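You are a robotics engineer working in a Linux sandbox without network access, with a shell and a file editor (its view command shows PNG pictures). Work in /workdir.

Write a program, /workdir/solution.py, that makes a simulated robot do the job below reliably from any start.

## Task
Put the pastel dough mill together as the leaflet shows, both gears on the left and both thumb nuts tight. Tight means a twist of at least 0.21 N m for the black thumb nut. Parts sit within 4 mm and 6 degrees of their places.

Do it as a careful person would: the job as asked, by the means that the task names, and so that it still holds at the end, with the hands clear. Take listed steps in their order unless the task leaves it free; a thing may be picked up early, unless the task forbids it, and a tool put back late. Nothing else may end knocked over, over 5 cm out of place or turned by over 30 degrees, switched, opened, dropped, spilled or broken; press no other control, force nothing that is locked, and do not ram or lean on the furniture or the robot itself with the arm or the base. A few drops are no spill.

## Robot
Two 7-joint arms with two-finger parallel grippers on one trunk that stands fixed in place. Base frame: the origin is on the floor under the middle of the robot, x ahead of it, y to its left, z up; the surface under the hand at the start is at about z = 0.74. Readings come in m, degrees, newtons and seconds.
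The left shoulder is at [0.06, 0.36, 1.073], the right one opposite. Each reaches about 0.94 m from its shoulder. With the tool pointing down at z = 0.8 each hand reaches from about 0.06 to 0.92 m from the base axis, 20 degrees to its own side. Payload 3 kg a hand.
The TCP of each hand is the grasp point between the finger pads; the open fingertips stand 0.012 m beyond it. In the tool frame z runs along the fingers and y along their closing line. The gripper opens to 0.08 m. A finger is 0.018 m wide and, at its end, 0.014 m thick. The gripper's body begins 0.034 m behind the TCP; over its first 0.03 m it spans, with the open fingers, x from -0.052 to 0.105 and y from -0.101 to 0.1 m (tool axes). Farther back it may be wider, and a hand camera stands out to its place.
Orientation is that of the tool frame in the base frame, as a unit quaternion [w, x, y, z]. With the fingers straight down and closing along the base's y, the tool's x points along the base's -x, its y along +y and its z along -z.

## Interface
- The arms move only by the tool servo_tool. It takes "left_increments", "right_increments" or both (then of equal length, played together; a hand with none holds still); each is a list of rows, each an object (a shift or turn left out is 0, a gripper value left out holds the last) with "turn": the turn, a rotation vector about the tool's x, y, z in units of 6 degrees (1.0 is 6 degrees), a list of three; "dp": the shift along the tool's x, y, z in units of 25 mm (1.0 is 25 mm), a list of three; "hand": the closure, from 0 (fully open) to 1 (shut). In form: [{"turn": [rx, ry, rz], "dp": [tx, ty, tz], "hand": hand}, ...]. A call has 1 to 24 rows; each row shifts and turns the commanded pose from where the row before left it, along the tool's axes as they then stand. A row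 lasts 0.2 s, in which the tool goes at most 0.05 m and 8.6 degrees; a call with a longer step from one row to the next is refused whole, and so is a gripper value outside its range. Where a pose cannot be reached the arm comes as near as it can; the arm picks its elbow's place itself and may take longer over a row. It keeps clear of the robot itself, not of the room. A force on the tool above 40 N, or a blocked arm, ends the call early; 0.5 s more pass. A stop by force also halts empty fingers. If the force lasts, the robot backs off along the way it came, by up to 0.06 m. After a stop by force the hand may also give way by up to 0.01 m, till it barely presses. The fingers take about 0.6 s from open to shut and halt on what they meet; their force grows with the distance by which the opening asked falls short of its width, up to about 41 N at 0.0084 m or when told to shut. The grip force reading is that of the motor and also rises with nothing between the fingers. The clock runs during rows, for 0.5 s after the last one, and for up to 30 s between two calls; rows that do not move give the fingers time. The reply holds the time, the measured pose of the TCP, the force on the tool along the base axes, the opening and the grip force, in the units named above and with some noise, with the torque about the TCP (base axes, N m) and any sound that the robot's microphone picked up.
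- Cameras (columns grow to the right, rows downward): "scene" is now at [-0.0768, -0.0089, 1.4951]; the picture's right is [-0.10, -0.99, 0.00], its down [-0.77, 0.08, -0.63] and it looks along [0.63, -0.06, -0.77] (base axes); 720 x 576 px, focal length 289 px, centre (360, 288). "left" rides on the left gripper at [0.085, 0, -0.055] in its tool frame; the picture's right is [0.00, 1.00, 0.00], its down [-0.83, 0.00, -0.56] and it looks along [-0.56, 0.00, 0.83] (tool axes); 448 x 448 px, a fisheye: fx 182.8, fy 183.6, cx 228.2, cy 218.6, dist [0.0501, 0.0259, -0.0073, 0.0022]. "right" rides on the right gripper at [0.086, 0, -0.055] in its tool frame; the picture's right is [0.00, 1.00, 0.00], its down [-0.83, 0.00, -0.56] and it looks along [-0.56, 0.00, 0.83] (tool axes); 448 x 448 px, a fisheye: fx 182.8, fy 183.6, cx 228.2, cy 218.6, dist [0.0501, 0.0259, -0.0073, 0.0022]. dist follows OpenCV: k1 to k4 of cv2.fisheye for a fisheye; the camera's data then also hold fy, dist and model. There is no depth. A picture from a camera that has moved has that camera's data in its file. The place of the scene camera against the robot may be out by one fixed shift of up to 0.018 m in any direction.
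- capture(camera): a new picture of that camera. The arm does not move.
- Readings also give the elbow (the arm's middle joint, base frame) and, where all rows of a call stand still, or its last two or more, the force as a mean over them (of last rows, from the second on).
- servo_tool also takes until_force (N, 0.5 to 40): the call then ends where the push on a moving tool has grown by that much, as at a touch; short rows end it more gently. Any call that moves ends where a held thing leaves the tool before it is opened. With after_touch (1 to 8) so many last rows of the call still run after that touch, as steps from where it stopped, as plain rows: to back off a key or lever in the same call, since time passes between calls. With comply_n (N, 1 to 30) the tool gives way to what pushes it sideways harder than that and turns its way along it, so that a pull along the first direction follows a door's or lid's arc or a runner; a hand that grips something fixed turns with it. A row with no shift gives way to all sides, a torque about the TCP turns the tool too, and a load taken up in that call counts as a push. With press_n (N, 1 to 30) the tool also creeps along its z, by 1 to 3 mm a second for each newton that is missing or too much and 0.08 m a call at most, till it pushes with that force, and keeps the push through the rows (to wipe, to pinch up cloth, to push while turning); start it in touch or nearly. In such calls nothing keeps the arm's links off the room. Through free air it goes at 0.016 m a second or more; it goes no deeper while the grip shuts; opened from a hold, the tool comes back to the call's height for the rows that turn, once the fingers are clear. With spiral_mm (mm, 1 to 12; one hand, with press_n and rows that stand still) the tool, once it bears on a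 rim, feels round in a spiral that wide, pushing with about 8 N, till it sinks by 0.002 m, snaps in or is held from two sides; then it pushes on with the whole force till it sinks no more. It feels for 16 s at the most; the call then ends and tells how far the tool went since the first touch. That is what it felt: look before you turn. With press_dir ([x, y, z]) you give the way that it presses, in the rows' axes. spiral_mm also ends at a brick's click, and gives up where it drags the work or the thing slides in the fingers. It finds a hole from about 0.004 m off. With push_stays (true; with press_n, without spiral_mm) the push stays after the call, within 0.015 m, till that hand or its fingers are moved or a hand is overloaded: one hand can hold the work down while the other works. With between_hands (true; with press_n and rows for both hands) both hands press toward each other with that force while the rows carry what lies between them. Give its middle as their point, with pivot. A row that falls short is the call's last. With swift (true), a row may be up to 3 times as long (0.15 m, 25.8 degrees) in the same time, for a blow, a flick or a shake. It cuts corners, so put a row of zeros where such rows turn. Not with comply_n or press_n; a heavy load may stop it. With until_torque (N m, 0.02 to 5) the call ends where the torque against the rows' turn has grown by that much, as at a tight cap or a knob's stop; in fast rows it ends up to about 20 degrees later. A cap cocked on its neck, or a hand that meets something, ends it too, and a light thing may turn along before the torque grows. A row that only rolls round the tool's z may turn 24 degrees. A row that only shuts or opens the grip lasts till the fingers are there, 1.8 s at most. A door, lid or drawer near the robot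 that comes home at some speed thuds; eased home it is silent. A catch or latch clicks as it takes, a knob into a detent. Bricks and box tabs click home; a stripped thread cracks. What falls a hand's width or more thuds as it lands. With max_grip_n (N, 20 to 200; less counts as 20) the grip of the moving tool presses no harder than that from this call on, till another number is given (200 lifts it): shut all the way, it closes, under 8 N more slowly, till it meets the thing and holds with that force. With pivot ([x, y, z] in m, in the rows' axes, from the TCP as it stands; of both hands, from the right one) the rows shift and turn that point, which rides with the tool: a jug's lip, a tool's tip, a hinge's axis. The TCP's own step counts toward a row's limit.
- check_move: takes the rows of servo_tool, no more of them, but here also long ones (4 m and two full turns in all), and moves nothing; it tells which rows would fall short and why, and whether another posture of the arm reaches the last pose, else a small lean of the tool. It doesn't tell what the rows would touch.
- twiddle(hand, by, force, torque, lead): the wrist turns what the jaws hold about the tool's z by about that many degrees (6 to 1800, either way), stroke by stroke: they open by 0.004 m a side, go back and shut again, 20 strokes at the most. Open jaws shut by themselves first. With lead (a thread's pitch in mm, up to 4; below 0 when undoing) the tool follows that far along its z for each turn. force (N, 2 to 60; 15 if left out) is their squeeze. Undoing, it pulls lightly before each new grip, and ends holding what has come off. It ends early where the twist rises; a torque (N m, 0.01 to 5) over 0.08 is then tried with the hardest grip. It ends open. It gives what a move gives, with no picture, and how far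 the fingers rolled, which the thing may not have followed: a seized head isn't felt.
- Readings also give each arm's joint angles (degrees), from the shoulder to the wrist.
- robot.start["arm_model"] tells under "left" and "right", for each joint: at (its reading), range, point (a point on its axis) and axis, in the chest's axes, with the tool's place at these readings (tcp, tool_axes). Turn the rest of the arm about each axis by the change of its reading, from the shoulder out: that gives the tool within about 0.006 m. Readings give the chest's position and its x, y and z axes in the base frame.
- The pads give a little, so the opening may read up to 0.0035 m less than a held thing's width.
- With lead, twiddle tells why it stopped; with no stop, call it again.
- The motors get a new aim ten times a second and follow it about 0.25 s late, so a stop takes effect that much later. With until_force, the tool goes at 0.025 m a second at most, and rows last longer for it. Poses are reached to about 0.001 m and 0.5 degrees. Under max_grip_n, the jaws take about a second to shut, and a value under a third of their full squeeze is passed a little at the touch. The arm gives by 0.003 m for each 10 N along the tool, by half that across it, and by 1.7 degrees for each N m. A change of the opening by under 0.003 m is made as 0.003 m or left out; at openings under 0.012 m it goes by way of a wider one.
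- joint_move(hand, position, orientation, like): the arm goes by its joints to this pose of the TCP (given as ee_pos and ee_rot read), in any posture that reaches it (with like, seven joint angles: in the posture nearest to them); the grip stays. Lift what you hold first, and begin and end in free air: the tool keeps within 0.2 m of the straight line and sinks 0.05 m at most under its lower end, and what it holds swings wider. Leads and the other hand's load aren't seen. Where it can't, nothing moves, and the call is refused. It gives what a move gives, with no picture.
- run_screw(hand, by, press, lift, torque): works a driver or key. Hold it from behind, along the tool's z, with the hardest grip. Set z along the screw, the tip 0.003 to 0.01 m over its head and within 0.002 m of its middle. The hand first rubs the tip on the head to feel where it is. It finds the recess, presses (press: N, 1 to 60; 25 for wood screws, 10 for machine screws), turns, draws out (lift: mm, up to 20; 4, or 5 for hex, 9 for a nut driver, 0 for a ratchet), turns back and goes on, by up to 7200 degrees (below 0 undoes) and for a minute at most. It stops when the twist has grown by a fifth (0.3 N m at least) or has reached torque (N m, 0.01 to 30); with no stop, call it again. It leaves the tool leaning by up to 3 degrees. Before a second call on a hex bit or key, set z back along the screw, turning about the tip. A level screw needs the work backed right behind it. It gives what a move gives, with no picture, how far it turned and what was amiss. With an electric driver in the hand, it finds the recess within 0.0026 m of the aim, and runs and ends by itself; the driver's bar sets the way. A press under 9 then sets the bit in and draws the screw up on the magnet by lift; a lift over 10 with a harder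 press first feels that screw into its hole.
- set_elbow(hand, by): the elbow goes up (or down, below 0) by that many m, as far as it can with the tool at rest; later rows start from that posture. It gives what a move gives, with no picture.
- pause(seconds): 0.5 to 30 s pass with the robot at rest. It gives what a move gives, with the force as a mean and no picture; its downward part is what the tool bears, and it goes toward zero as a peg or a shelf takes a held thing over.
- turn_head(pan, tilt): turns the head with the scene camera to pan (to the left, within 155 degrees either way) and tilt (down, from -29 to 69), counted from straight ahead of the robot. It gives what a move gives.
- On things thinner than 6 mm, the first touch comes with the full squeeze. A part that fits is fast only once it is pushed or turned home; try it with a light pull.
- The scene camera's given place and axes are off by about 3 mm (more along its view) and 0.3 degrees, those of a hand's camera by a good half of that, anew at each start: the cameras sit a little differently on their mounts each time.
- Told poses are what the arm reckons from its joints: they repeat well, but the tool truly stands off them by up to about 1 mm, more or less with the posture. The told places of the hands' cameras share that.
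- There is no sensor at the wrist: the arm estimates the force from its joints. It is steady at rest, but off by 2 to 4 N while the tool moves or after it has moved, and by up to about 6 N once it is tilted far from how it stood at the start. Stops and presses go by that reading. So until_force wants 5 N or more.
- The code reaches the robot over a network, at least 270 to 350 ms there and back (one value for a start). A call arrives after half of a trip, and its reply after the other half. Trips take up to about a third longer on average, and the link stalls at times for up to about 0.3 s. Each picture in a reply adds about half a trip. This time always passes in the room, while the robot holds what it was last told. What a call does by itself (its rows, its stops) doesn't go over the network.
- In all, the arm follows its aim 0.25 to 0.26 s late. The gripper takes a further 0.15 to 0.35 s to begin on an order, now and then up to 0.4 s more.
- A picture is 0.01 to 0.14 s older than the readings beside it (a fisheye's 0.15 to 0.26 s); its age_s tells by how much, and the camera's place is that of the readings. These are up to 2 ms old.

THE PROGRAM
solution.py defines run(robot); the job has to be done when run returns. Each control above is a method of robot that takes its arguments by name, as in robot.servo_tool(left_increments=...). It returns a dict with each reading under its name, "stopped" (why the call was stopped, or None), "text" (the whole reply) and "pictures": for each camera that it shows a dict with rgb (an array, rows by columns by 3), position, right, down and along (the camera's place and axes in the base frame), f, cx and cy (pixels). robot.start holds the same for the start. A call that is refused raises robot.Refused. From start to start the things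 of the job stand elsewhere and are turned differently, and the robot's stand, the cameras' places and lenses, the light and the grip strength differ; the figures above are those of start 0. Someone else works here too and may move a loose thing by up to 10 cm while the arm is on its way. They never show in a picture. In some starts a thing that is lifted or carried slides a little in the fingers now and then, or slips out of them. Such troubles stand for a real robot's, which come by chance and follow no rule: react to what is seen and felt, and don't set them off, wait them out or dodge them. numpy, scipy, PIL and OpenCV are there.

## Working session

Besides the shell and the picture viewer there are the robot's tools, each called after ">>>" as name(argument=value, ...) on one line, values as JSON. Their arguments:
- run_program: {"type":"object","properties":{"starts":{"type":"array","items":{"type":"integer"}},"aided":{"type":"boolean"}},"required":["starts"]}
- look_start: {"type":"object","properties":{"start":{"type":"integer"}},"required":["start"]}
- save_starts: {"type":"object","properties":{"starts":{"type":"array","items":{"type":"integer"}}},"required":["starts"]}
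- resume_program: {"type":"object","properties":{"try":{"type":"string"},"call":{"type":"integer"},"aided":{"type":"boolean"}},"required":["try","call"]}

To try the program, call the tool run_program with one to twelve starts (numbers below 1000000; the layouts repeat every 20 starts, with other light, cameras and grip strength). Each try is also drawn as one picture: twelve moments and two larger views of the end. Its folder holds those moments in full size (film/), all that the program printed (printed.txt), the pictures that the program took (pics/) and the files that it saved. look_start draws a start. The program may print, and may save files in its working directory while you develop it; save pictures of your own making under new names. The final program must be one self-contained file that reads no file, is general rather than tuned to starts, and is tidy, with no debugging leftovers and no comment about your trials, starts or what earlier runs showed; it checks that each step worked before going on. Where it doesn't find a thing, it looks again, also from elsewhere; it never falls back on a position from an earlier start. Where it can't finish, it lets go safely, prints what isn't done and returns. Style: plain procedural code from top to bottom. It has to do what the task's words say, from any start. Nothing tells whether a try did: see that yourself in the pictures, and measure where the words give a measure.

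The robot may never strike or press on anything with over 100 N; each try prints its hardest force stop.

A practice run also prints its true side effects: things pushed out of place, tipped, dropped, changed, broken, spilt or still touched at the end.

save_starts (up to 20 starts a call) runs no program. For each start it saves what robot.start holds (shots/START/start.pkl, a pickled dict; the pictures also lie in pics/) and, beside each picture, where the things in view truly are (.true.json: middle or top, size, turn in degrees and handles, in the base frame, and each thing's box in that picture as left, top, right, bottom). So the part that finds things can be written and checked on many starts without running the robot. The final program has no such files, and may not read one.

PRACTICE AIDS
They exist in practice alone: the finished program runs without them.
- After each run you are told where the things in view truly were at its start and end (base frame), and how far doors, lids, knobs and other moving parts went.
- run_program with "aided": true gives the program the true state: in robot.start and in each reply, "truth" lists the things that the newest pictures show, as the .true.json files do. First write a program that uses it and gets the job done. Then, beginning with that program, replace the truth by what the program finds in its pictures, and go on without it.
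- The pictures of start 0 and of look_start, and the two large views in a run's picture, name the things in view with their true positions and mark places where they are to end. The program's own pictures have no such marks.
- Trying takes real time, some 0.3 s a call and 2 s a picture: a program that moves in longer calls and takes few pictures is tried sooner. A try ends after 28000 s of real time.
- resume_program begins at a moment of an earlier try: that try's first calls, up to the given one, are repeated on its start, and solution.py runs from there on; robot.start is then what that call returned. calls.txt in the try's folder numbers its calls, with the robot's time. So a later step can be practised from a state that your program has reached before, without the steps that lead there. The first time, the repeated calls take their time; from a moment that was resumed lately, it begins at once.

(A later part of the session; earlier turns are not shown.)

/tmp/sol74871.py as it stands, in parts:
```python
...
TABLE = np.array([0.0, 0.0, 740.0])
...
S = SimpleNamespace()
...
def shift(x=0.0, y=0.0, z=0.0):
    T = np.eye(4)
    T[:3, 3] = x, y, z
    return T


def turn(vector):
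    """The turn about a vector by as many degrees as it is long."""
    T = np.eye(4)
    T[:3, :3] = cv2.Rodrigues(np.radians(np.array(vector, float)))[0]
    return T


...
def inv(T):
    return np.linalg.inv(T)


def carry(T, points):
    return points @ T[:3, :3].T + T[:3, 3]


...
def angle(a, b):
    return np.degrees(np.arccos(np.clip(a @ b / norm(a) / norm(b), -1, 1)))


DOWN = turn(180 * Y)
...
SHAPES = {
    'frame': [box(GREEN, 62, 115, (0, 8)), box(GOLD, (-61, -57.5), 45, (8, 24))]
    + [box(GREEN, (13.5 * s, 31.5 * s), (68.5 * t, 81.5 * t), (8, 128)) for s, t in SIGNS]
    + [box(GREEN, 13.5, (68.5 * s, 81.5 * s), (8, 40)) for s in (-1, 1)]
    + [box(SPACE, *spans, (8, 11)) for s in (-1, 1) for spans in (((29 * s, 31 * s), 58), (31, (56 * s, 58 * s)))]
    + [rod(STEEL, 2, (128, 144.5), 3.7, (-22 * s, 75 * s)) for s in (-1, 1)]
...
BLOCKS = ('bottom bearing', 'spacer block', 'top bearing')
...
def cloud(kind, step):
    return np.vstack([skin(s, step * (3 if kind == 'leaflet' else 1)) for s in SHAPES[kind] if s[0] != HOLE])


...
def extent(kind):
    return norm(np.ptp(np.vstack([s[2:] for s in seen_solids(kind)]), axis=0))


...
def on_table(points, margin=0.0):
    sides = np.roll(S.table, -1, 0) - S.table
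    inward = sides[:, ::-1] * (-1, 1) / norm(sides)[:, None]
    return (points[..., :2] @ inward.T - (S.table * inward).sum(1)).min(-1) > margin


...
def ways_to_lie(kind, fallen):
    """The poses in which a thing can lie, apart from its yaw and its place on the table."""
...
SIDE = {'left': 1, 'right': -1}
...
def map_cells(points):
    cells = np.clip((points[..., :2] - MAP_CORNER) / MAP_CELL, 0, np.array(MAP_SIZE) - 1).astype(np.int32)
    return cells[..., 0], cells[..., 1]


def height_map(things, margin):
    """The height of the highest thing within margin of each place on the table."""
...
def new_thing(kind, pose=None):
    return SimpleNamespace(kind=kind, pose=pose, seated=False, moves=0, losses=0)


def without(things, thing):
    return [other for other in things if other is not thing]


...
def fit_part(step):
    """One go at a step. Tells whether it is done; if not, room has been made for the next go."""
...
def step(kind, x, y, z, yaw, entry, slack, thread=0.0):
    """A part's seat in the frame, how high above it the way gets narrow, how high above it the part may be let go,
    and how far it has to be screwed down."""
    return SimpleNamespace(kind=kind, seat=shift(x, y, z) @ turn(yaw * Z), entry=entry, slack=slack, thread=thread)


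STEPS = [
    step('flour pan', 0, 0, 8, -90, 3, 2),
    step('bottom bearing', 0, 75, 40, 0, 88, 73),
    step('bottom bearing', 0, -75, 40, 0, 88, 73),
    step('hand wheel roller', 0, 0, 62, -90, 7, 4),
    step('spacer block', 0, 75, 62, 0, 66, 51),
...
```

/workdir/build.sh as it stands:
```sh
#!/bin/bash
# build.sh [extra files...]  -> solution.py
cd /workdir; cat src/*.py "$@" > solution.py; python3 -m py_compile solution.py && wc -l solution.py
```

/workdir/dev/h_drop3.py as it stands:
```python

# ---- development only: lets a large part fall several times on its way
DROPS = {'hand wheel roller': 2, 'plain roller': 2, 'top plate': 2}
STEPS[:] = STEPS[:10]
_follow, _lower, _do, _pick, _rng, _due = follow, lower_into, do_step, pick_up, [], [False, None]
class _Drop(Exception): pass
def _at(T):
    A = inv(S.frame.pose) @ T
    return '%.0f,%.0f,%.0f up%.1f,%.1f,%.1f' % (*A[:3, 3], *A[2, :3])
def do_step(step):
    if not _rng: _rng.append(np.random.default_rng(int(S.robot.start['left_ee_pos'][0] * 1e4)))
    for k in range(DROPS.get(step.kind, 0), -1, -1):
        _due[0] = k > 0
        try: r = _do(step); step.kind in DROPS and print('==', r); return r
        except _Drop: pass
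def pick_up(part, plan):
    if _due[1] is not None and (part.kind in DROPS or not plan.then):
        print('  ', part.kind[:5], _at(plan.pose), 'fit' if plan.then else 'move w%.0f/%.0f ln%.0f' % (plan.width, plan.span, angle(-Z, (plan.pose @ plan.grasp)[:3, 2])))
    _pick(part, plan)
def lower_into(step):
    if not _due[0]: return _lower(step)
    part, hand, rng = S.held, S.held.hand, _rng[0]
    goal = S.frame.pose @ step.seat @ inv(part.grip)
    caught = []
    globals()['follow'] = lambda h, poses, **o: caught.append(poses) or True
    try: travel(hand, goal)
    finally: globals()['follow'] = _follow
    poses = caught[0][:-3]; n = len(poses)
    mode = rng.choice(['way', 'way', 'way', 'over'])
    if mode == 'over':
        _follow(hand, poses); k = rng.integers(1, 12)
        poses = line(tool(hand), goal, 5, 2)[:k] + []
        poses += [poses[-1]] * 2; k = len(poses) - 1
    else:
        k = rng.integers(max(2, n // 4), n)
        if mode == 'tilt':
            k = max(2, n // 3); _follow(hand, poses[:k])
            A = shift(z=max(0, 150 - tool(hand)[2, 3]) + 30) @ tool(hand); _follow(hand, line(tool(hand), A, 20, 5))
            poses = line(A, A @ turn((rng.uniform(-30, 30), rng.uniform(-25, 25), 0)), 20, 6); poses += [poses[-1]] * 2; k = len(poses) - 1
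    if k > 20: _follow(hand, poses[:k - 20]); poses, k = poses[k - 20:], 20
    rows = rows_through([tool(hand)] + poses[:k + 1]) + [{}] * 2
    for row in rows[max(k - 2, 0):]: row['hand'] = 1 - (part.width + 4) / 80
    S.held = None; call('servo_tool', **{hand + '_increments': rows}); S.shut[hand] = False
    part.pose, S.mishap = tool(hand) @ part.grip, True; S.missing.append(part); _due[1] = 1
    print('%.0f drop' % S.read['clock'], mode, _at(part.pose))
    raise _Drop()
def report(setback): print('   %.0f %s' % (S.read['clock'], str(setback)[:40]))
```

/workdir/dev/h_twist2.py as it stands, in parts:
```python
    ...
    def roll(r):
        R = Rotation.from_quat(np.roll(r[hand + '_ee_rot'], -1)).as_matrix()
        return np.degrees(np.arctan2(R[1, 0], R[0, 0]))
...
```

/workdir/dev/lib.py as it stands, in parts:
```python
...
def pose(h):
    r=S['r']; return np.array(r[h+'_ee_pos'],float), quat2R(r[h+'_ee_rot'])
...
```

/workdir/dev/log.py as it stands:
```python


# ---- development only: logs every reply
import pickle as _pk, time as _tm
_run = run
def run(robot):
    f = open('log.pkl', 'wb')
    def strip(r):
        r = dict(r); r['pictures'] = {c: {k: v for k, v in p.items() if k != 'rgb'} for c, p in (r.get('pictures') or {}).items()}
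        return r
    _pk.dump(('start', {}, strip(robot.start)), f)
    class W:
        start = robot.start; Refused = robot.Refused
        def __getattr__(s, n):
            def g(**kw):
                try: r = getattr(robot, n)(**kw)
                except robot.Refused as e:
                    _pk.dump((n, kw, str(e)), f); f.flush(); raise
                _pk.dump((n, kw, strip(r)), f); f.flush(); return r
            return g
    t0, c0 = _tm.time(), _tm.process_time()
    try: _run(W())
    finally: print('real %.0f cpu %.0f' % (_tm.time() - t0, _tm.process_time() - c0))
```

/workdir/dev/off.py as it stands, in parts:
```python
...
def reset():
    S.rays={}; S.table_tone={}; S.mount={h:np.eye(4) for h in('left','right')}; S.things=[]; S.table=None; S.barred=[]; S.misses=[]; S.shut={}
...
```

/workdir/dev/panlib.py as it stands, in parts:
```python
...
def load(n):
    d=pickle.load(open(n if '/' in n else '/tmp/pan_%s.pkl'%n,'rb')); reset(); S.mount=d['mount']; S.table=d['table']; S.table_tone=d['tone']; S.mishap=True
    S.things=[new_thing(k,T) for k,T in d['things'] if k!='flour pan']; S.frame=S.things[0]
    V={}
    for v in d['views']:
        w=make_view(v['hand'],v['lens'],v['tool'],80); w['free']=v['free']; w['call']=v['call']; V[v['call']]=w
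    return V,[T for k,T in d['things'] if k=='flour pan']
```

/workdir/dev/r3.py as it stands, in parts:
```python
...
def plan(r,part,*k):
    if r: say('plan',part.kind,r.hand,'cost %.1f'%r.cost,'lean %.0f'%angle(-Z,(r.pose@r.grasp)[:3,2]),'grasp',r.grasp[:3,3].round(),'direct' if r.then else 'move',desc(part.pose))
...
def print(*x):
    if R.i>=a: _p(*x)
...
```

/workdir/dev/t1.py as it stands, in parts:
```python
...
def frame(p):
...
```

```bash
cd /workdir && cat dev/t7.py; ls -la dev | head -100; ls runs | sed 's/_start.*//' | uniq -c | tr '\n' ' '
```

```text
exec(open('/workdir/dev/off.py').read())
def setpose(h,T):
    S.read[h+'_ee_pos']=(T[:3,3]+TABLE)/1000; S.read[h+'_ee_rot']=np.roll(Rotation.from_matrix(T[:3,:3]).as_quat(),1); S.read[h+'_width']=0.08
park=lambda h:None; within_reach=lambda h,p:True
lay=pickle.load(open('dev/layouts.pkl','rb'))
def setup(s):
    reset(); S.read={}; S.held=None; F,tr,S.table=lay[s%20]
    for h in SIDE: setpose(h,shift(400,620*SIDE[h],350)@DOWN)
    S.frame=new_thing('frame',F); S.things=[S.frame]+[new_thing(k,T if 'wheel' not in k or T[2,0]<0.2 else shift(*T[:2,3])@turn(94*Z)@ways_to_lie(k,False)[0]) for k,T in tr if k in SHAPES]
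    return F
def travel(h,T): setpose(h,shift(z=60)@T)
def ease(h,T,*a): setpose(h,T); return True
def set_opening(h,w): return True
def move(p,pl):
    p.hand,p.width,p.grip=pl.hand,pl.width,inv(pl.hold); S.things=without(S.things,p); S.held=p; setpose(pl.hand,pl.pose@pl.grasp); set_aside()
if __name__=='__main__':
  for s in map(int,sys.argv[1:]):
    F=setup(s); out=[]; t0=time.time()
    for st in STEPS:
      for go in range(4):
        parts=sorted([t for t in S.things if t.kind==st.kind and not t.seated],key=lambda part: norm(part.pose[:3, 3] - (S.frame.pose @ st.seat)[:3, 3]))
        for p in parts:
            pl=plan_fitting(p,st)
            if pl: break
        if pl:
            T=pl.pose@pl.grasp
            if pl.cost>4: out.append(f"{st.kind[:5]}:{pl.hand[0]} c{pl.cost:.1f}"+(f" lean{angle(-Z,T[:3,2]):.0f}" if angle(-Z,T[:3,2])>5 else '')+(f" g{(pl.opening-pl.width)/2:.0f}" if pl.opening-pl.width<20 else ''))
            setpose(pl.hand,pl.then[0]); setpose(OTHER[pl.hand],shift(400,-620*SIDE[pl.hand],350)@DOWN); break
        pl=plan_moving(p); out.append(f"{st.kind[:5]}:MOVE {pl and (round(pl.cost,1),pl.width)}")
        if not pl: break
        move(p,pl)
      p.pose=F@st.seat; p.seated=True
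    print(s,' '.join(out),'%.0fs'%(time.time()-t0),flush=True)
total 344
drwxr-xr-x  2 agent agent  4096 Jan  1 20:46 .
drwxr-xr-x 11 agent agent  4096 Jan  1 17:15 ..
-rw-r--r--  1 agent agent   614 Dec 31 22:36 aim.py
-rw-r--r--  1 agent agent   903 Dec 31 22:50 aim2.py
-rw-r--r--  1 agent agent   462 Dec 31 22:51 aim3.py
-rw-r--r--  1 agent agent   793 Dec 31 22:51 aim4.py
-rw-r--r--  1 agent agent  1256 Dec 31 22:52 aim5.py
-rw-r--r--  1 agent agent  1015 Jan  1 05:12 arm.py
-rw-r--r--  1 agent agent   729 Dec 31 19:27 calls.py
-rw-r--r--  1 agent agent  2568 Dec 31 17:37 cam.py
-rw-r--r--  1 agent agent   755 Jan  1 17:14 cl.py
-rw-r--r--  1 agent agent   766 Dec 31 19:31 collect.py
-rw-r--r--  1 agent agent   734 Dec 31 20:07 cs.py
-rw-r--r--  1 agent agent   339 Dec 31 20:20 ed.py
-rw-r--r--  1 agent agent   530 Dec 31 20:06 f1.py
-rw-r--r--  1 agent agent   767 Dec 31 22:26 f2.py
-rw-r--r--  1 agent agent  6485 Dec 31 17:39 fit.py
-rw-r--r--  1 agent agent  1551 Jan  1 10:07 h_drop.py
-rw-r--r--  1 agent agent  2534 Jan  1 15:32 h_drop2.py
-rw-r--r--  1 agent agent  2555 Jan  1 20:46 h_drop3.py
-rw-r--r--  1 agent agent  1107 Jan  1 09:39 h_nut.py
-rw-r--r--  1 agent agent  1064 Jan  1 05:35 h_pan.py
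-rw-r--r--  1 agent agent  1886 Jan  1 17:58 h_pandata.py
-rw-r--r--  1 agent agent   542 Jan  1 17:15 h_resume.py
-rw-r--r--  1 agent agent   302 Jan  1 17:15 h_resume2.py
-rw-r--r--  1 agent agent  1438 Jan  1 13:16 h_tight.py
-rw-r--r--  1 agent agent  1211 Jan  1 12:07 h_twist.py
-rw-r--r--  1 agent agent  1208 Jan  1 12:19 h_twist2.py
-rw-r--r--  1 agent agent  1150 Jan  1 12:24 h_twist3.py
-rw-r--r--  1 agent agent  1419 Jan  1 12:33 h_twist4.py
-rw-r--r--  1 agent agent  1270 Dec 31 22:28 ins.py
-rw-r--r--  1 agent agent   873 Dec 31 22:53 ins2.py
-rw-r--r--  1 agent agent   704 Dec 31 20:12 lay.py
-rw-r--r--  1 agent agent 58170 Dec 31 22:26 layouts.pkl
-rw-r--r--  1 agent agent   838 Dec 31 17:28 layouts.py
-rw-r--r--  1 agent agent  2331 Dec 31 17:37 lib.py
-rw-r--r--  1 agent agent   871 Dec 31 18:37 log.py
-rw-r--r--  1 agent agent  1884 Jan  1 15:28 mc.py
-rw-r--r--  1 agent agent  1650 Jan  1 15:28 mcpan.py
-rw-r--r--  1 agent agent  3955 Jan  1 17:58 off.py
-rw-r--r--  1 agent agent   754 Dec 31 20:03 p1.py
-rw-r--r--  1 agent agent   909 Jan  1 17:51 pan1.py
-rw-r--r--  1 agent agent   507 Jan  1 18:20 panlib.py
-rw-r--r--  1 agent agent  1168 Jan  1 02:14 pick.py
-rw-r--r--  1 agent agent   737 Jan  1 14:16 pp.py
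-rw-r--r--  1 agent agent   428 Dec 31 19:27 r1.py
-rw-r--r--  1 agent agent   738 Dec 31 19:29 r2.py
-rw-r--r--  1 agent agent  1672 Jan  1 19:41 r3.py
-rw-r--r--  1 agent agent  1493 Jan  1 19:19 replay.py
-rw-r--r--  1 agent agent   664 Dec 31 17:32 show.py
-rw-r--r--  1 agent agent  1470 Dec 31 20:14 sl.py
-rw-r--r--  1 agent agent  1079 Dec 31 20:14 sl2.py
-rw-r--r--  1 agent agent   440 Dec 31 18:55 t.py
-rw-r--r--  1 agent agent  1915 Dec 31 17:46 t1.py
-rw-r--r--  1 agent agent  3309 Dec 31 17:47 t2.py
-rw-r--r--  1 agent agent   794 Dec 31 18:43 t3.py
-rw-r--r--  1 agent agent   730 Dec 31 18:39 t4.py
-rw-r--r--  1 agent agent  1841 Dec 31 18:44 t5.py
-rw-r--r--  1 agent agent  1142 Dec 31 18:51 t6.py
-rw-r--r--  1 agent agent  1916 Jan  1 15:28 t7.py
-rw-r--r--  1 agent agent   943 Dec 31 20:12 t8.py
-rw-r--r--  1 agent agent  1395 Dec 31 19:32 t9.py
-rw-r--r--  1 agent agent   488 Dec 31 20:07 tr.py
-rw-r--r--  1 agent agent   452 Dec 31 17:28 x1.py
-rw-r--r--  1 agent agent  1761 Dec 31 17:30 x2.py
-rw-r--r--  1 agent agent   968 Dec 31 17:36 x3.py
-rw-r--r--  1 agent agent  2820 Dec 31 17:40 x4.py
-rw-r--r--  1 agent agent   958 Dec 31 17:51 x5.py
-rw-r--r--  1 agent agent  3813 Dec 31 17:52 x6.py
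-rw-r--r--  1 agent agent  1763 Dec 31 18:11 x7.py
-rw-r--r--  1 agent agent  1029 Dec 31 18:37 y1.py
      1 002       1 003       1 004       1 005       2 006       1 007       1 008       1 009      12 010       2 011      12 012      12 013      12 014      12 015       8 016      12 017      12 018       4 019       8 020       6 021      12 022      12 023       1 024       1 025       1 026       1 027       1 028      10 029       8 030      12 031       2 032       1 033      10 034       1 035       1 036       1 037       1 038       6 039       8 040       1 041       1 042       1 043       1 044       1 045      12 046       8 047      12 048 
```

```bash
cd /workdir && cat > dev/mc2.py <<'E'
"""whole job on made-up layouts, planning only: dev/mc2.py seed seconds"""
exec(open('/workdir/dev/off.py').read())
def setpose(h,T):
    S.read[h+'_ee_pos']=(T[:3,3]+TABLE)/1000; S.read[h+'_ee_rot']=np.roll(Rotation.from_matrix(T[:3,:3]).as_quat(),1); S.read[h+'_width']=0.08
def park(h): setpose(h,shift(400,620*SIDE[h],350)@DOWN)
within_reach=lambda h,p:True
lay=pickle.load(open('/workdir/dev/layouts.pkl','rb'))
def travel(h,T): setpose(h,shift(z=60)@T)
def ease(h,T,*a): setpose(h,T); return True
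def set_opening(h,w): return True
HIST=[]
def pick_up(p,pl):
    if not pl.then: HIST.append(p.kind[:5]+'~')
    p.hand,p.width,p.grip=pl.hand,pl.width,inv(pl.hold); S.things=without(S.things,p); S.held=p; setpose(pl.hand,pl.pose@pl.grasp)
def lower_into(st): seat=S.frame.pose@st.seat; setpose(S.held.hand,seat@inv(S.held.grip)); return seat
def tighten(*a): pass
def check_seat(p,seat): p.pose,p.seated=seat,True
def setup(s):
    reset(); S.read={}; S.held=None; S.missing=[]; S.mishap=False; F,tr,S.table=lay[s%20]
    for h in SIDE: park(h)
    S.frame=new_thing('frame',F); S.things=[S.frame]+[new_thing(k,T if 'wheel' not in k or T[2,0]<0.2 else shift(*T[:2,3])@turn(94*Z)@ways_to_lie(k,False)[0]) for k,T in tr if k in SHAPES]
    return F
POOL={}
for F,tr,_ in lay.values():
    for k,T in tr: POOL.setdefault(k,[]).append((T[:2,3]-F[:2,3],T[2,3]))
def shuffle(rng,s):
    F=setup(s); loose=[t for t in S.things if t.kind in BLOCKS+('thumb nut','flour pan') or (t.kind=='hand wheel roller' and t.pose[2,3]<36)]
    S.things=[t for t in S.things if not any(t is l for l in loose)]
    for t in sorted(loose,key=lambda t:-extent(t.kind)):
        H=height_map(S.things,14)
        for _ in range(3000):
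            pool=POOL[t.kind]; xy=F[:2,3]+pool[rng.integers(len(pool))][0]+rng.normal(0,35,2)
            T=shift(*xy)@turn(rng.uniform(0,360)*Z)@ways_to_lie(t.kind,False)[0]; pts=carry(T,cloud(t.kind,4.0))
            if not H[map_cells(pts)].any() and on_table(pts,20).all() and 250<xy[0]<850 and abs(xy[1])<460: break
        t.pose=T; S.things.append(t)
def job(steps):
    for st in steps:
        for go in range(20):
            try:
                if fit_part(st): break
            except Setback as e: return str(e)
        else: return 'goes '+st.kind
if __name__=='__main__':
    seed=int(sys.argv[1]); t0=time.time(); n=bad=0
    while time.time()-t0<float(sys.argv[2]):
        seed+=1; HIST.clear(); shuffle(np.random.default_rng(seed),seed); r=job(STEPS); n+=1; bad+=bool(r)
        if r or len(HIST)>2: print(seed,r,*HIST,flush=True)
    print(n,'layouts',bad,'bad')
E
(python3 dev/mc2.py 1000 500 > /tmp/m1.txt 2>&1 &) ; python3 dev/mc2.py 5000 500 > /tmp/m2.txt 2>&1; sleep 25; cat /tmp/m1.txt /tmp/m2.txt
```

```text
36 layouts 0 bad
5003 None botto~ hand ~ top p~
5011 None flour~ hand ~ space~ top p~
5024 None botto~ space~ thumb~
5031 None botto~ hand ~ top p~
34 layouts 0 bad
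```

```bash
cd /workdir && python3 - <<'E'
s=open('dev/h_drop3.py').read()
s=s.replace("DROPS = {'hand wheel roller': 2, 'plain roller': 2, 'top plate': 2}\nSTEPS[:] = STEPS[:10]\n","DROPS = {'bottom bearing': 1, 'spacer block': 1, 'top bearing': 1, 'thumb nut': 1}\n")
s=s.replace("lets a large part fall several times","lets each small part fall once")
s=s.replace("try: r = _do(step); step.kind in DROPS and print('==', r); return r","try: r = _do(step); step.kind in DROPS and say('=' + ('ok' if r else 'FAIL')); flush(); return r")
s=s.replace("""        print('  ', part.kind[:5], _at(plan.pose), 'fit' if plan.then else 'move w%.0f/%.0f ln%.0f' % (plan.width, plan.span, angle(-Z, (plan.pose @ plan.grasp)[:3, 2])))""",
"""        say('f' if plan.then else 'm' + part.kind[0]); _log.write('%.0f %s %s %s w%.0f/%.0f ln%.0f\\n' % (S.read['clock'], part.kind, _at(plan.pose), bool(plan.then), plan.width, plan.span, angle(-Z, (plan.pose @ plan.grasp)[:3, 2]))); _log.flush()""")
s=s.replace("    print('%.0f drop' % S.read['clock'], mode, _at(part.pose))","    say('%.0f %s' % (S.read['clock'], part.kind[:3])); _log.write('%.0f drop %s\\n' % (S.read['clock'], _at(part.pose)))")
s=s.replace("def report(setback): print('   %.0f %s' % (S.read['clock'], str(setback)[:40]))","""def report(setback):
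    t = str(setback); _log.write('%.0f !! %s\\n' % (S.read['clock'], t)); _log.flush()
    say('!' + next((k for k in ('slipped', 'did not get', 'no room', 'touched', 'turned', 'askew', 'not in its', 'to be seen', 'hold of', 'does not go', 'not everything', 'held up', 'slid') if k in t), t).split()[-1])
_log, _line = open('story.txt', 'w'), []
say = _line.append
def flush():
    if len(_line) > 5 or '=FAIL' in _line: print(*_line)
    _line.clear()""")
open('dev/h_drop4.py','w').write(s)
E
./build.sh dev/log.py dev/h_drop4.py
```

```text
1678 solution.py
```

>>> run_program(starts=[20,22,23,25,26,28,29,31,32,34,35,37], aided=true)

```text
start 20: the program ran to its end; ended at 1358 s after 350 calls; force stops 0; side effects: none; picture: runs/049_start20/film.png
truly, at the start (base frame, m): flour pan middle [0.372, 0.304, 0.751], turned -85.0 degrees; bottom bearing middle [0.49, 0.195, 0.751], turned 35.0 degrees; bottom bearing middle [0.546, 0.167, 0.751], turned 28.0 degrees; hand wheel roller middle [0.667, -0.099, 0.769], turned 97.0 degrees; spacer block middle [0.401, 0.182, 0.761], turned -156.0 degrees; spacer block middle [0.521, 0.374, 0.761], turned -116.0 degrees; plain roller middle [0.471, -0.294, 0.78], turned -78.0 degrees; top bearing middle [0.632, 0.18, 0.761], turned -107.0 degrees; top bearing middle [0.599, 0.286, 0.761], turned 8.0 degrees; top plate middle [0.429, -0.052, 0.758], turned -91.0 degrees; black thumb nut middle [0.391, -0.19, 0.752], turned -162.0 degrees; black thumb nut middle [0.369, -0.409, 0.752], turned -163.0 degrees; roller rest middle [0.512, -0.293, 0.761], turned -78.0 degrees; leaflet middle [0.797, 0.286, 0.873], turned -94.0 degrees; wooden rest middle [0.429, -0.052, 0.747], turned -91.0 degrees
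truly, at the end (base frame, m): flour pan middle [0.558, -0.05, 0.759], turned -90.0 degrees; bottom bearing middle [0.555, -0.023, 0.763], turned -51.0 degrees; bottom bearing middle [0.558, 0.025, 0.791], turned -91.0 degrees; hand wheel roller middle [0.717, -0.427, 0.769], turned -59.0 degrees; spacer block middle [0.401, 0.182, 0.761], turned -156.0 degrees; spacer block middle [0.521, 0.374, 0.761], turned -116.0 degrees; plain roller middle [0.6, -0.5, 0.76], turned -90.0 degrees; top bearing middle [0.632, 0.18, 0.761], turned -107.0 degrees; top bearing middle [0.599, 0.286, 0.761], turned 8.0 degrees; top plate middle [0.832, -0.16, 0.744], turned -115.0 degrees; black thumb nut middle [0.391, -0.19, 0.752], turned -162.0 degrees; black thumb nut middle [0.369, -0.409, 0.752], turned -163.0 degrees
f 353 bot mh !get mp mt !slipped mh !slipped !of !of !of !of !of !of !of !of !of !of !of !of !of !of !of !of =FAIL
Not done: bottom bearing, hand wheel roller, spacer block, spacer block, plain roller, top bearing, top bearing, top plate, thumb nut, thumb nut
real 2415 cpu 694

start 22: the program ran to its end; ended at 3654 s after 1327 calls; force stops 0; side effects: ps nut0 on the floor; picture: runs/049_start22/film.png
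truly, at the start (base frame, m): flour pan middle [0.514, 0.334, 0.751], turned 178.0 degrees; bottom bearing middle [0.379, 0.086, 0.751], turned -148.0 degrees; bottom bearing middle [0.516, 0.177, 0.751], turned 80.0 degrees; hand wheel roller middle [0.679, -0.29, 0.773], turned 173.0 degrees; spacer block middle [0.611, 0.125, 0.761], turned 120.0 degrees; spacer block middle [0.331, 0.302, 0.761], turned -86.0 degrees; plain roller middle [0.516, -0.236, 0.78], turned -111.0 degrees; top bearing middle [0.501, 0.251, 0.761], turned 100.0 degrees; top bearing middle [0.313, 0.239, 0.761], turned -15.0 degrees; top plate middle [0.382, -0.119, 0.758], turned -85.0 degrees; black thumb nut middle [0.395, -0.254, 0.752], turned 141.0 degrees; black thumb nut middle [0.307, -0.26, 0.752], turned 155.0 degrees; roller rest middle [0.551, -0.256, 0.761], turned -111.0 degrees
truly, at the end (base frame, m): flour pan middle [0.508, 0.0, 0.759], turned 90.0 degrees; hand wheel roller middle [0.508, -0.017, 0.802], turned -90.0 degrees; spacer block middle [0.508, -0.075, 0.823], turned 90.0 degrees; spacer block middle [0.508, 0.075, 0.823], turned -90.0 degrees; plain roller middle [0.508, 0.007, 0.844], turned -90.0 degrees; top bearing middle [0.508, -0.075, 0.865], turned -90.0 degrees; top bearing middle [0.508, 0.075, 0.865], turned -89.0 degrees; top plate middle [0.508, 0.001, 0.872], turned -90.0 degrees; black thumb nut middle [0.486, 0.075, 0.888], turned -52.0 degrees
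mb f 394 bot mb mb mb f =ok
The thumb nut bears a twist of 0.32 N m.
!seen !seen !seen !seen !seen !seen !seen !seen !seen !seen !seen !seen !seen !of !of !of !seen !of !of !of =FAIL
Not done: thumb nut
real 3333 cpu 371

start 23: the program ran to its end; ended at 3193 s after 1185 calls; force stops 0; side effects: ps top1 on the floor; picture: runs/049_start23/film.png
truly, at the start (base frame, m): flour pan middle [0.501, 0.368, 0.751], turned -82.0 degrees; bottom bearing middle [0.592, -0.118, 0.751], turned 179.0 degrees; bottom bearing middle [0.62, 0.282, 0.751], turned -67.0 degrees; hand wheel roller middle [0.609, -0.281, 0.777], turned 58.0 degrees; spacer block middle [0.33, 0.171, 0.761], turned -118.0 degrees; spacer block middle [0.511, 0.202, 0.761], turned 177.0 degrees; plain roller middle [0.453, -0.273, 0.78], turned -89.0 degrees; top bearing middle [0.652, -0.06, 0.761], turned 80.0 degrees; top bearing middle [0.437, 0.255, 0.761], turned 25.0 degrees; top plate middle [0.377, 0.039, 0.758], turned -81.0 degrees; black thumb nut middle [0.347, -0.161, 0.752], turned -141.0 degrees; black thumb nut middle [0.384, -0.284, 0.752], turned -55.0 degrees; roller rest middle [0.493, -0.279, 0.761], turned -89.0 degrees; leaflet middle [0.802, 0.208, 0.873], turned -91.0 degrees; wooden rest middle [0.377, 0.039, 0.747], turned -81.0 degrees
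truly, at the end (base frame, m): flour pan middle [0.508, -0.001, 0.759], turned -90.0 degrees; hand wheel roller middle [0.508, -0.017, 0.802], turned -90.0 degrees; spacer block middle [0.508, -0.075, 0.823], turned 90.0 degrees; spacer block middle [0.508, 0.075, 0.823], turned -90.0 degrees; plain roller middle [0.509, 0.007, 0.844], turned -90.0 degrees; top bearing middle [0.508, 0.075, 0.865], turned -89.0 degrees; top plate middle [0.74, -0.32, 0.744], turned -90.0 degrees; black thumb nut middle [0.347, -0.161, 0.752], turned -141.0 degrees; black thumb nut middle [0.384, -0.284, 0.752], turned -55.0 degrees
mb f 328 bot mh f =ok
f 560 spa mp mt mt !of !of !of =ok
!seen !seen !seen !seen !seen !seen !seen !seen !seen !seen !seen !seen !seen !seen !seen !seen !seen !seen !seen !seen =FAIL
Not done: top bearing, top plate, thumb nut, thumb nut
real 3340 cpu 483

start 25: the program ran to its end; ended at 2092 s after 698 calls; force stops 0; side effects: none; picture: runs/049_start25/film.png
truly, at the start (base frame, m): flour pan middle [0.5, 0.249, 0.751], turned 178.0 degrees; bottom bearing middle [0.399, 0.362, 0.751], turned 27.0 degrees; bottom bearing middle [0.526, 0.449, 0.751], turned 129.0 degrees; hand wheel roller middle [0.626, -0.039, 0.769], turned 41.0 degrees; spacer block middle [0.342, 0.372, 0.761], turned -20.0 degrees; spacer block middle [0.367, 0.184, 0.761], turned -80.0 degrees; plain roller middle [0.403, -0.244, 0.78], turned -83.0 degrees; top bearing middle [0.382, 0.236, 0.761], turned -131.0 degrees; top bearing middle [0.64, 0.285, 0.761], turned 27.0 degrees; top plate middle [0.367, 0.035, 0.758], turned -91.0 degrees; black thumb nut middle [0.291, -0.085, 0.752], turned 3.0 degrees; black thumb nut middle [0.31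, -0.162, 0.752], turned -60.0 degrees; leaflet middle [0.824, 0.336, 0.873], turned -101.0 degrees; roller rest middle [0.444, -0.246, 0.761], turned -83.0 degrees; wooden rest middle [0.367, 0.035, 0.747], turned -91.0 degrees
truly, at the end (base frame, m): flour pan middle [0.509, 0.049, 0.759], turned 90.0 degrees; hand wheel roller middle [0.508, 0.034, 0.802], turned -90.0 degrees; spacer block middle [0.508, 0.125, 0.823], turned -90.0 degrees; spacer block middle [0.508, -0.026, 0.823], turned 90.0 degrees; plain roller middle [0.508, 0.058, 0.844], turned -90.0 degrees; top bearing middle [0.508, 0.125, 0.865], turned 90.0 degrees; top bearing middle [0.602, 0.043, 0.751], turned 70.0 degrees; top plate middle [0.66, -0.3, 0.744], turned -90.0 degrees; black thumb nut middle [0.291, -0.085, 0.752], turned 3.0 degrees; black thumb nut middle [0.31, -0.162, 0.752], turned -60.0 degrees
f 289 bot mh mb f !slipped f !slipped f =ok
ms f 844 spa f !slipped ms f =ok
f 1216 top mt mt !of !of !of !of !of !of !of !of !of !of !of !of !of !of !of !of !of !of =FAIL
Not done: top bearing, top plate, thumb nut, thumb nut
real 2759 cpu 665

start 26: the program ran to its end; ended at 1165 s after 319 calls; force stops 0; side effects: none; picture: runs/049_start26/film.png
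truly, at the start (base frame, m): flour pan middle [0.524, 0.367, 0.751], turned 61.0 degrees; bottom bearing middle [0.787, 0.058, 0.751], turned -36.0 degrees; bottom bearing middle [0.519, 0.27, 0.751], turned 133.0 degrees; hand wheel roller middle [0.682, -0.239, 0.78], turned -55.0 degrees; spacer block middle [0.605, 0.212, 0.761], turned 173.0 degrees; spacer block middle [0.448, 0.02, 0.761], turned -112.0 degrees; plain roller middle [0.602, -0.265, 0.78], turned -55.0 degrees; top bearing middle [0.649, 0.378, 0.761], turned -170.0 degrees; top bearing middle [0.636, 0.281, 0.761], turned -68.0 degrees; top plate middle [0.525, 0.05, 0.758], turned -90.0 degrees; black thumb nut middle [0.487, -0.193, 0.752], turned -178.0 degrees; black thumb nut middle [0.471, -0.299, 0.752], turned -115.0 degrees; roller rest middle [0.639, -0.248, 0.761], turned -55.0 degrees; wooden rest middle [0.525, 0.05, 0.747], turned -90.0 degrees
truly, at the end (base frame, m): flour pan middle [0.658, 0.05, 0.759], turned -90.0 degrees; bottom bearing middle [0.657, 0.017, 0.763], turned 81.0 degrees; bottom bearing middle [0.658, 0.125, 0.791], turned -90.0 degrees; hand wheel roller middle [0.58, -0.494, 0.769], turned -90.0 degrees; spacer block middle [0.5, 0.36, 0.761], turned 180.0 degrees; spacer block middle [0.448, 0.02, 0.761], turned -112.0 degrees; plain roller middle [0.602, -0.265, 0.78], turned -55.0 degrees; top bearing middle [0.649, 0.378, 0.761], turned -170.0 degrees; top bearing middle [0.636, 0.281, 0.761], turned -68.0 degrees; top plate middle [0.579, 0.52, 0.744], turned -60.0 degrees; black thumb nut middle [0.487, -0.193, 0.752], turned -178.0 degrees; black thumb nut middle [0.471, -0.299, 0.752], turned -115.0 degrees
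mb f 334 bot mh ms mt !of !of !of !of !of !of !of !of !of !of !of !of !of !of !of !of !of =FAIL
Not done: bottom bearing, hand wheel roller, spacer block, spacer block, plain roller, top bearing, top bearing, top plate, thumb nut, thumb nut
real 2093 cpu 515

start 28: the program ran to its end; ended at 2678 s after 1471 calls; force stops 4, the hardest at 40 N; side effects: none; picture: runs/049_start28/film.png
truly, at the start (base frame, m): flour pan middle [0.736, 0.403, 0.751], turned -37.0 degrees; bottom bearing middle [0.616, 0.481, 0.751], turned 93.0 degrees; bottom bearing middle [0.738, -0.03, 0.751], turned 34.0 degrees; hand wheel roller middle [0.712, -0.195, 0.78], turned -83.0 degrees; spacer block middle [0.411, 0.235, 0.761], turned 51.0 degrees; spacer block middle [0.59, 0.225, 0.761], turned -147.0 degrees; plain roller middle [0.629, -0.182, 0.78], turned -83.0 degrees; top bearing middle [0.66, 0.228, 0.761], turned -53.0 degrees; top bearing middle [0.427, 0.334, 0.761], turned -80.0 degrees; top plate middle [0.439, 0.024, 0.758], turned -80.0 degrees; black thumb nut middle [0.511, -0.149, 0.752], turned 81.0 degrees; black thumb nut middle [0.458, -0.239, 0.752], turned 72.0 degrees; roller rest middle [0.67, -0.184, 0.761], turned -83.0 degrees; wooden rest middle [0.439, 0.024, 0.747], turned -80.0 degrees
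truly, at the end (base frame, m): flour pan middle [0.608, 0.051, 0.759], turned -91.0 degrees; bottom bearing middle [0.608, -0.025, 0.791], turned 90.0 degrees; hand wheel roller middle [0.608, 0.033, 0.802], turned -90.0 degrees; spacer block middle [0.62, 0.377, 0.758], turned 0.0 degrees; spacer block middle [0.608, 0.125, 0.823], turned 90.0 degrees; plain roller middle [0.556, -0.299, 0.76], turned -90.0 degrees; top bearing middle [0.66, 0.228, 0.761], turned -53.0 degrees; top bearing middle [0.427, 0.334, 0.761], turned -80.0 degrees; top plate middle [0.439, 0.024, 0.758], turned -80.0 degrees; black thumb nut middle [0.511, -0.149, 0.752], turned 81.0 degrees; black thumb nut middle [0.458, -0.239, 0.752], turned 72.0 degrees
mb f 295 bot mh mp mb !slipped mb mb f =ok
f 714 spa f !its f !its f !its f !its f !its f !its ms !room ms f !go f !go f !go f !go f !go f !go f !go f !go f !go f !go f !go f !touched =FAIL
Not done: spacer block, spacer block, plain roller, top bearing, top bearing, top plate, thumb nut, thumb nut
real 3216 cpu 341

start 29: the program ran to its end; ended at 1494 s after 555 calls; force stops 0; side effects: none; picture: runs/049_start29/film.png
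truly, at the start (base frame, m): flour pan middle [0.396, 0.261, 0.751], turned -107.0 degrees; bottom bearing middle [0.603, 0.264, 0.751], turned 80.0 degrees; bottom bearing middle [0.524, 0.321, 0.751], turned -104.0 degrees; hand wheel roller middle [0.776, -0.096, 0.769], turned -124.0 degrees; spacer block middle [0.341, 0.112, 0.761], turned 110.0 degrees; spacer block middle [0.62, 0.153, 0.761], turned 93.0 degrees; plain roller middle [0.509, -0.3, 0.78], turned -96.0 degrees; top bearing middle [0.498, 0.269, 0.761], turned 173.0 degrees; top bearing middle [0.557, 0.46, 0.761], turned -102.0 degrees; top plate middle [0.424, 0.038, 0.758], turned -101.0 degrees; black thumb nut middle [0.457, -0.161, 0.752], turned -79.0 degrees; black thumb nut middle [0.402, -0.17, 0.752], turned -12.0 degrees; roller rest middle [0.548, -0.31, 0.761], turned -96.0 degrees; leaflet middle [0.849, 0.285, 0.873], turned -83.0 degrees; wooden rest middle [0.424, 0.038, 0.747], turned -101.0 degrees
truly, at the end (base frame, m): flour pan middle [0.558, 0.0, 0.759], turned -90.0 degrees; bottom bearing middle [0.558, 0.075, 0.791], turned -90.0 degrees; hand wheel roller middle [0.558, -0.016, 0.802], turned -90.0 degrees; spacer block middle [0.558, 0.075, 0.823], turned -90.0 degrees; spacer block middle [0.558, -0.075, 0.823], turned 90.0 degrees; plain roller middle [0.558, 0.007, 0.844], turned -90.0 degrees; top bearing middle [0.732, 0.092, 0.751], turned -75.0 degrees; top bearing middle [0.558, 0.075, 0.865], turned -90.0 degrees; top plate middle [0.599, 0.359, 0.744], turned -90.0 degrees; black thumb nut middle [0.4, -0.239, 0.752], turned 129.0 degrees; black thumb nut middle [0.402, -0.17, 0.752], turned -12.0 degrees
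mt f 857 top mt mt mt !of !of !of !of !of !of !of !of !of !of !of !of !of !of !of !of !of =FAIL
Not done: top bearing, top plate, thumb nut, thumb nut
real 2078 cpu 378

start 31: the program ran to its end; ended at 1886 s after 746 calls; force stops 0; side effects: none; picture: runs/049_start31/film.png
truly, at the start (base frame, m): flour pan middle [0.656, 0.33, 0.751], turned -144.0 degrees; bottom bearing middle [0.454, 0.088, 0.751], turned -116.0 degrees; bottom bearing middle [0.61, 0.184, 0.751], turned 80.0 degrees; hand wheel roller middle [0.778, -0.106, 0.769], turned -173.0 degrees; spacer block middle [0.711, 0.231, 0.761], turned 167.0 degrees; spacer block middle [0.456, 0.276, 0.761], turned -81.0 degrees; plain roller middle [0.577, -0.29, 0.78], turned -97.0 degrees; top bearing middle [0.481, 0.354, 0.761], turned -59.0 degrees; top bearing middle [0.528, 0.176, 0.761], turned 155.0 degrees; top plate middle [0.482, -0.071, 0.758], turned -92.0 degrees; black thumb nut middle [0.463, -0.23, 0.752], turned 90.0 degrees; black thumb nut middle [0.471, -0.381, 0.752], turned 27.0 degrees; roller rest middle [0.616, -0.301, 0.761], turned -97.0 degrees; wooden rest middle [0.482, -0.071, 0.747], turned -92.0 degrees; leaflet middle [0.905, 0.277, 0.873], turned -99.0 degrees
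truly, at the end (base frame, m): flour pan middle [0.609, -0.001, 0.759], turned 91.0 degrees; bottom bearing middle [0.608, -0.075, 0.791], turned 90.0 degrees; hand wheel roller middle [0.608, -0.017, 0.802], turned -90.0 degrees; spacer block middle [0.608, 0.075, 0.823], turned 90.0 degrees; spacer block middle [0.608, -0.075, 0.823], turned 90.0 degrees; plain roller middle [0.608, 0.008, 0.844], turned -90.0 degrees; top bearing middle [0.608, -0.075, 0.865], turned 90.0 degrees; top bearing middle [0.608, 0.075, 0.865], turned -91.0 degrees; top plate middle [0.608, 0.001, 0.872], turned -90.0 degrees; black thumb nut middle [0.63, -0.075, 0.888], turned -128.0 degrees; black thumb nut middle [0.586, 0.075, 0.888], turned 57.0 degrees
mb mb f 395 bot f !everything f =ok
The thumb nut bears a twist of 0.54 N m.
The thumb nut bears a twist of 0.59 N m.
mt mt f 1609 thu f =ok
The mill is together.
real 1875 cpu 142

start 32: the program ran to its end; ended at 1802 s after 713 calls; force stops 0; side effects: none; picture: runs/049_start32/film.png
truly, at the start (base frame, m): flour pan middle [0.46, 0.236, 0.751], turned 28.0 degrees; bottom bearing middle [0.484, 0.141, 0.751], turned -35.0 degrees; bottom bearing middle [0.338, 0.105, 0.751], turned -53.0 degrees; hand wheel roller middle [0.677, -0.348, 0.769], turned 66.0 degrees; spacer block middle [0.252, 0.102, 0.761], turned -43.0 degrees; spacer block middle [0.327, 0.245, 0.761], turned 24.0 degrees; plain roller middle [0.389, -0.315, 0.78], turned -91.0 degrees; top bearing middle [0.582, 0.122, 0.761], turned 91.0 degrees; top bearing middle [0.3, 0.312, 0.761], turned -81.0 degrees; top plate middle [0.287, -0.075, 0.758], turned -108.0 degrees; black thumb nut middle [0.272, -0.323, 0.752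], turned 102.0 degrees; black thumb nut middle [0.317, -0.236, 0.752], turned 13.0 degrees; leaflet middle [0.766, 0.14, 0.873], turned -86.0 degrees; roller rest middle [0.429, -0.322, 0.761], turned -91.0 degrees
truly, at the end (base frame, m): flour pan middle [0.458, -0.051, 0.759], turned -90.0 degrees; hand wheel roller middle [0.458, -0.067, 0.802], turned -90.0 degrees; spacer block middle [0.458, -0.125, 0.823], turned -90.0 degrees; spacer block middle [0.458, 0.025, 0.823], turned -90.0 degrees; plain roller middle [0.458, -0.043, 0.844], turned -90.0 degrees; top bearing middle [0.458, 0.025, 0.865], turned 91.0 degrees; top bearing middle [0.458, -0.125, 0.865], turned 89.0 degrees; top plate middle [0.458, -0.051, 0.872], turned -90.0 degrees; black thumb nut middle [0.436, 0.025, 0.888], turned 180.0 degrees; black thumb nut middle [0.48, -0.125, 0.888], turned -68.0 degrees; roller rest middle [0.429, -0.322, 0.761], turned -91.0 degrees
ms f 569 spa ms ms f =ok
The thumb nut bears a twist of 0.50 N m.
The thumb nut bears a twist of 0.36 N m.
mt !room mt mt f 1488 thu mt f =ok
The mill is together.
real 1754 cpu 116

start 34: the program ran to its end; ended at 1590 s after 488 calls; force stops 0; side effects: none; picture: runs/049_start34/film.png
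truly, at the start (base frame, m): flour pan middle [0.61, -0.112, 0.751], turned -175.0 degrees; bottom bearing middle [0.391, 0.323, 0.751], turned -105.0 degrees; bottom bearing middle [0.403, 0.215, 0.751], turned -77.0 degrees; hand wheel roller middle [0.597, -0.298, 0.769], turned -106.0 degrees; spacer block middle [0.485, 0.251, 0.761], turned 8.0 degrees; spacer block middle [0.382, 0.104, 0.761], turned -87.0 degrees; plain roller middle [0.388, -0.278, 0.78], turned -78.0 degrees; top bearing middle [0.457, 0.3, 0.761], turned 75.0 degrees; top bearing middle [0.563, 0.317, 0.761], turned 136.0 degrees; top plate middle [0.301, -0.029, 0.758], turned -76.0 degrees; black thumb nut middle [0.296, -0.268, 0.752], turned -163.0 degrees; black thumb nut middle [0.266, -0.344, 0.752], turned -151.0 degrees; roller rest middle [0.429, -0.276, 0.761], turned -78.0 degrees; leaflet middle [0.712, 0.261, 0.873], turned -89.0 degrees; wooden rest middle [0.301, -0.029, 0.747], turned -76.0 degrees
truly, at the end (base frame, m): flour pan middle [0.458, -0.051, 0.759], turned 90.0 degrees; bottom bearing middle [0.459, -0.086, 0.77], turned -108.0 degrees; bottom bearing middle [0.458, 0.025, 0.791], turned -89.0 degrees; hand wheel roller middle [0.597, -0.298, 0.769], turned -106.0 degrees; spacer block middle [0.485, 0.251, 0.761], turned 8.0 degrees; spacer block middle [0.46, 0.459, 0.761], turned -180.0 degrees; plain roller middle [0.407, 0.171, 0.76], turned -91.0 degrees; top bearing middle [0.457, 0.3, 0.761], turned 75.0 degrees; top bearing middle [0.563, 0.317, 0.761], turned 136.0 degrees; top plate middle [0.38, 0.402, 0.744], turned -90.0 degrees; black thumb nut middle [0.296, -0.268, 0.752], turned -163.0 degrees; black thumb nut middle [0.266, -0.344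, 0.752], turned -151.0 degrees
f 301 bot mp ms mt mp mp mp mp mp mp mp mp mp mp mp mp !slipped mp mp mp mp mp !slipped =FAIL
Not done: bottom bearing, hand wheel roller, spacer block, spacer block, plain roller, top bearing, top bearing, top plate, thumb nut, thumb nut
real 2579 cpu 652

start 35: the program ran to its end; ended at 2828 s after 1058 calls; force stops 0; side effects: ps mid1 on the floor; picture: runs/049_start35/film.png
truly, at the start (base frame, m): flour pan middle [0.559, 0.28, 0.751], turned 174.0 degrees; bottom bearing middle [0.564, 0.111, 0.751], turned 130.0 degrees; bottom bearing middle [0.425, 0.214, 0.751], turned -146.0 degrees; hand wheel roller middle [0.722, -0.333, 0.773], turned -155.0 degrees; spacer block middle [0.673, 0.204, 0.761], turned -132.0 degrees; spacer block middle [0.361, 0.284, 0.761], turned -46.0 degrees; plain roller middle [0.562, -0.374, 0.78], turned -69.0 degrees; top bearing middle [0.463, 0.116, 0.761], turned -46.0 degrees; top bearing middle [0.395, 0.126, 0.761], turned 110.0 degrees; top plate middle [0.39, -0.059, 0.758], turned -80.0 degrees; black thumb nut middle [0.45, -0.233, 0.752], turned -92.0 degrees; black thumb nut middle [0.432, -0.42, 0.752], turned -24.0 degrees; wooden rest middle [0.39, -0.059, 0.747], turned -80.0 degrees; roller rest middle [0.602, -0.366, 0.761], turned -69.0 degrees
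truly, at the end (base frame, m): flour pan middle [0.558, -0.05, 0.759], turned 90.0 degrees; bottom bearing middle [0.558, -0.125, 0.791], turned 90.0 degrees; hand wheel roller middle [0.558, -0.067, 0.802], turned -90.0 degrees; spacer block middle [0.558, 0.025, 0.823], turned 90.0 degrees; spacer block middle [0.283, 0.377, 0.011], turned 95.0 degrees; plain roller middle [0.562, -0.374, 0.78], turned -69.0 degrees; top bearing middle [0.463, 0.116, 0.761], turned -46.0 degrees; top bearing middle [0.396, 0.126, 0.761], turned 112.0 degrees; top plate middle [0.39, -0.059, 0.758], turned -80.0 degrees; black thumb nut middle [0.45, -0.233, 0.752], turned -92.0 degrees; black thumb nut middle [0.432, -0.42, 0.752], turned -24.0 degrees
f 241 bot mb mb f !slipped f !slipped f =ok
f 734 spa !seen !seen !seen !seen !seen !seen !seen !seen !seen !seen !seen !seen !seen !seen !seen !seen !seen !seen !seen !seen =FAIL
Not done: spacer block, plain roller, top bearing, top bearing, top plate, thumb nut, thumb nut
real 2615 cpu 287

start 37: the program ran to its end; ended at 1939 s after 855 calls; force stops 0; side effects: none; picture: runs/049_start37/film.png
truly, at the start (base frame, m): flour pan middle [0.75, 0.292, 0.751], turned -98.0 degrees; bottom bearing middle [0.609, 0.272, 0.751], turned 45.0 degrees; bottom bearing middle [0.426, 0.401, 0.751], turned -132.0 degrees; hand wheel roller middle [0.845, -0.111, 0.769], turned -44.0 degrees; spacer block middle [0.495, 0.327, 0.761], turned 85.0 degrees; spacer block middle [0.6, 0.456, 0.761], turned -77.0 degrees; plain roller middle [0.538, -0.13, 0.78], turned -90.0 degrees; top bearing middle [0.439, 0.25, 0.761], turned 110.0 degrees; top bearing middle [0.56, 0.33, 0.761], turned -30.0 degrees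; top plate middle [0.454, 0.1, 0.758], turned -93.0 degrees; black thumb nut middle [0.456, -0.09, 0.752], turned -114.0 degrees; black thumb nut middle [0.456, -0.265, 0.752], turned -69.0 degrees; roller rest middle [0.578, -0.136, 0.761], turned -90.0 degrees; wooden rest middle [0.454, 0.1, 0.747], turned -93.0 degrees
truly, at the end (base frame, m): flour pan middle [0.608, 0.099, 0.759], turned -91.0 degrees; bottom bearing middle [0.608, 0.025, 0.791], turned 90.0 degrees; hand wheel roller middle [0.608, 0.083, 0.802], turned -90.0 degrees; spacer block middle [0.608, 0.025, 0.823], turned 90.0 degrees; spacer block middle [0.609, 0.175, 0.823], turned -90.0 degrees; plain roller middle [0.609, 0.107, 0.844], turned -90.0 degrees; top bearing middle [0.608, 0.025, 0.865], turned -90.0 degrees; top bearing middle [0.608, 0.174, 0.865], turned 90.0 degrees; top plate middle [0.608, 0.1, 0.872], turned -90.0 degrees; black thumb nut middle [0.912, -0.046, 0.754], turned -74.0 degrees; black thumb nut middle [0.586, 0.175, 0.888], turned -89.0 degrees
f 298 bot mb mb f =ok
f 950 top mt mt f =ok
The thumb nut bears a twist of 0.67 N m.
mt f 1533 thu !of !of !of !of !of !of !of !of !of !of !of !of !of !of !of !of !of !of !of !of =FAIL
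Not done: thumb nut
real 2084 cpu 250
```

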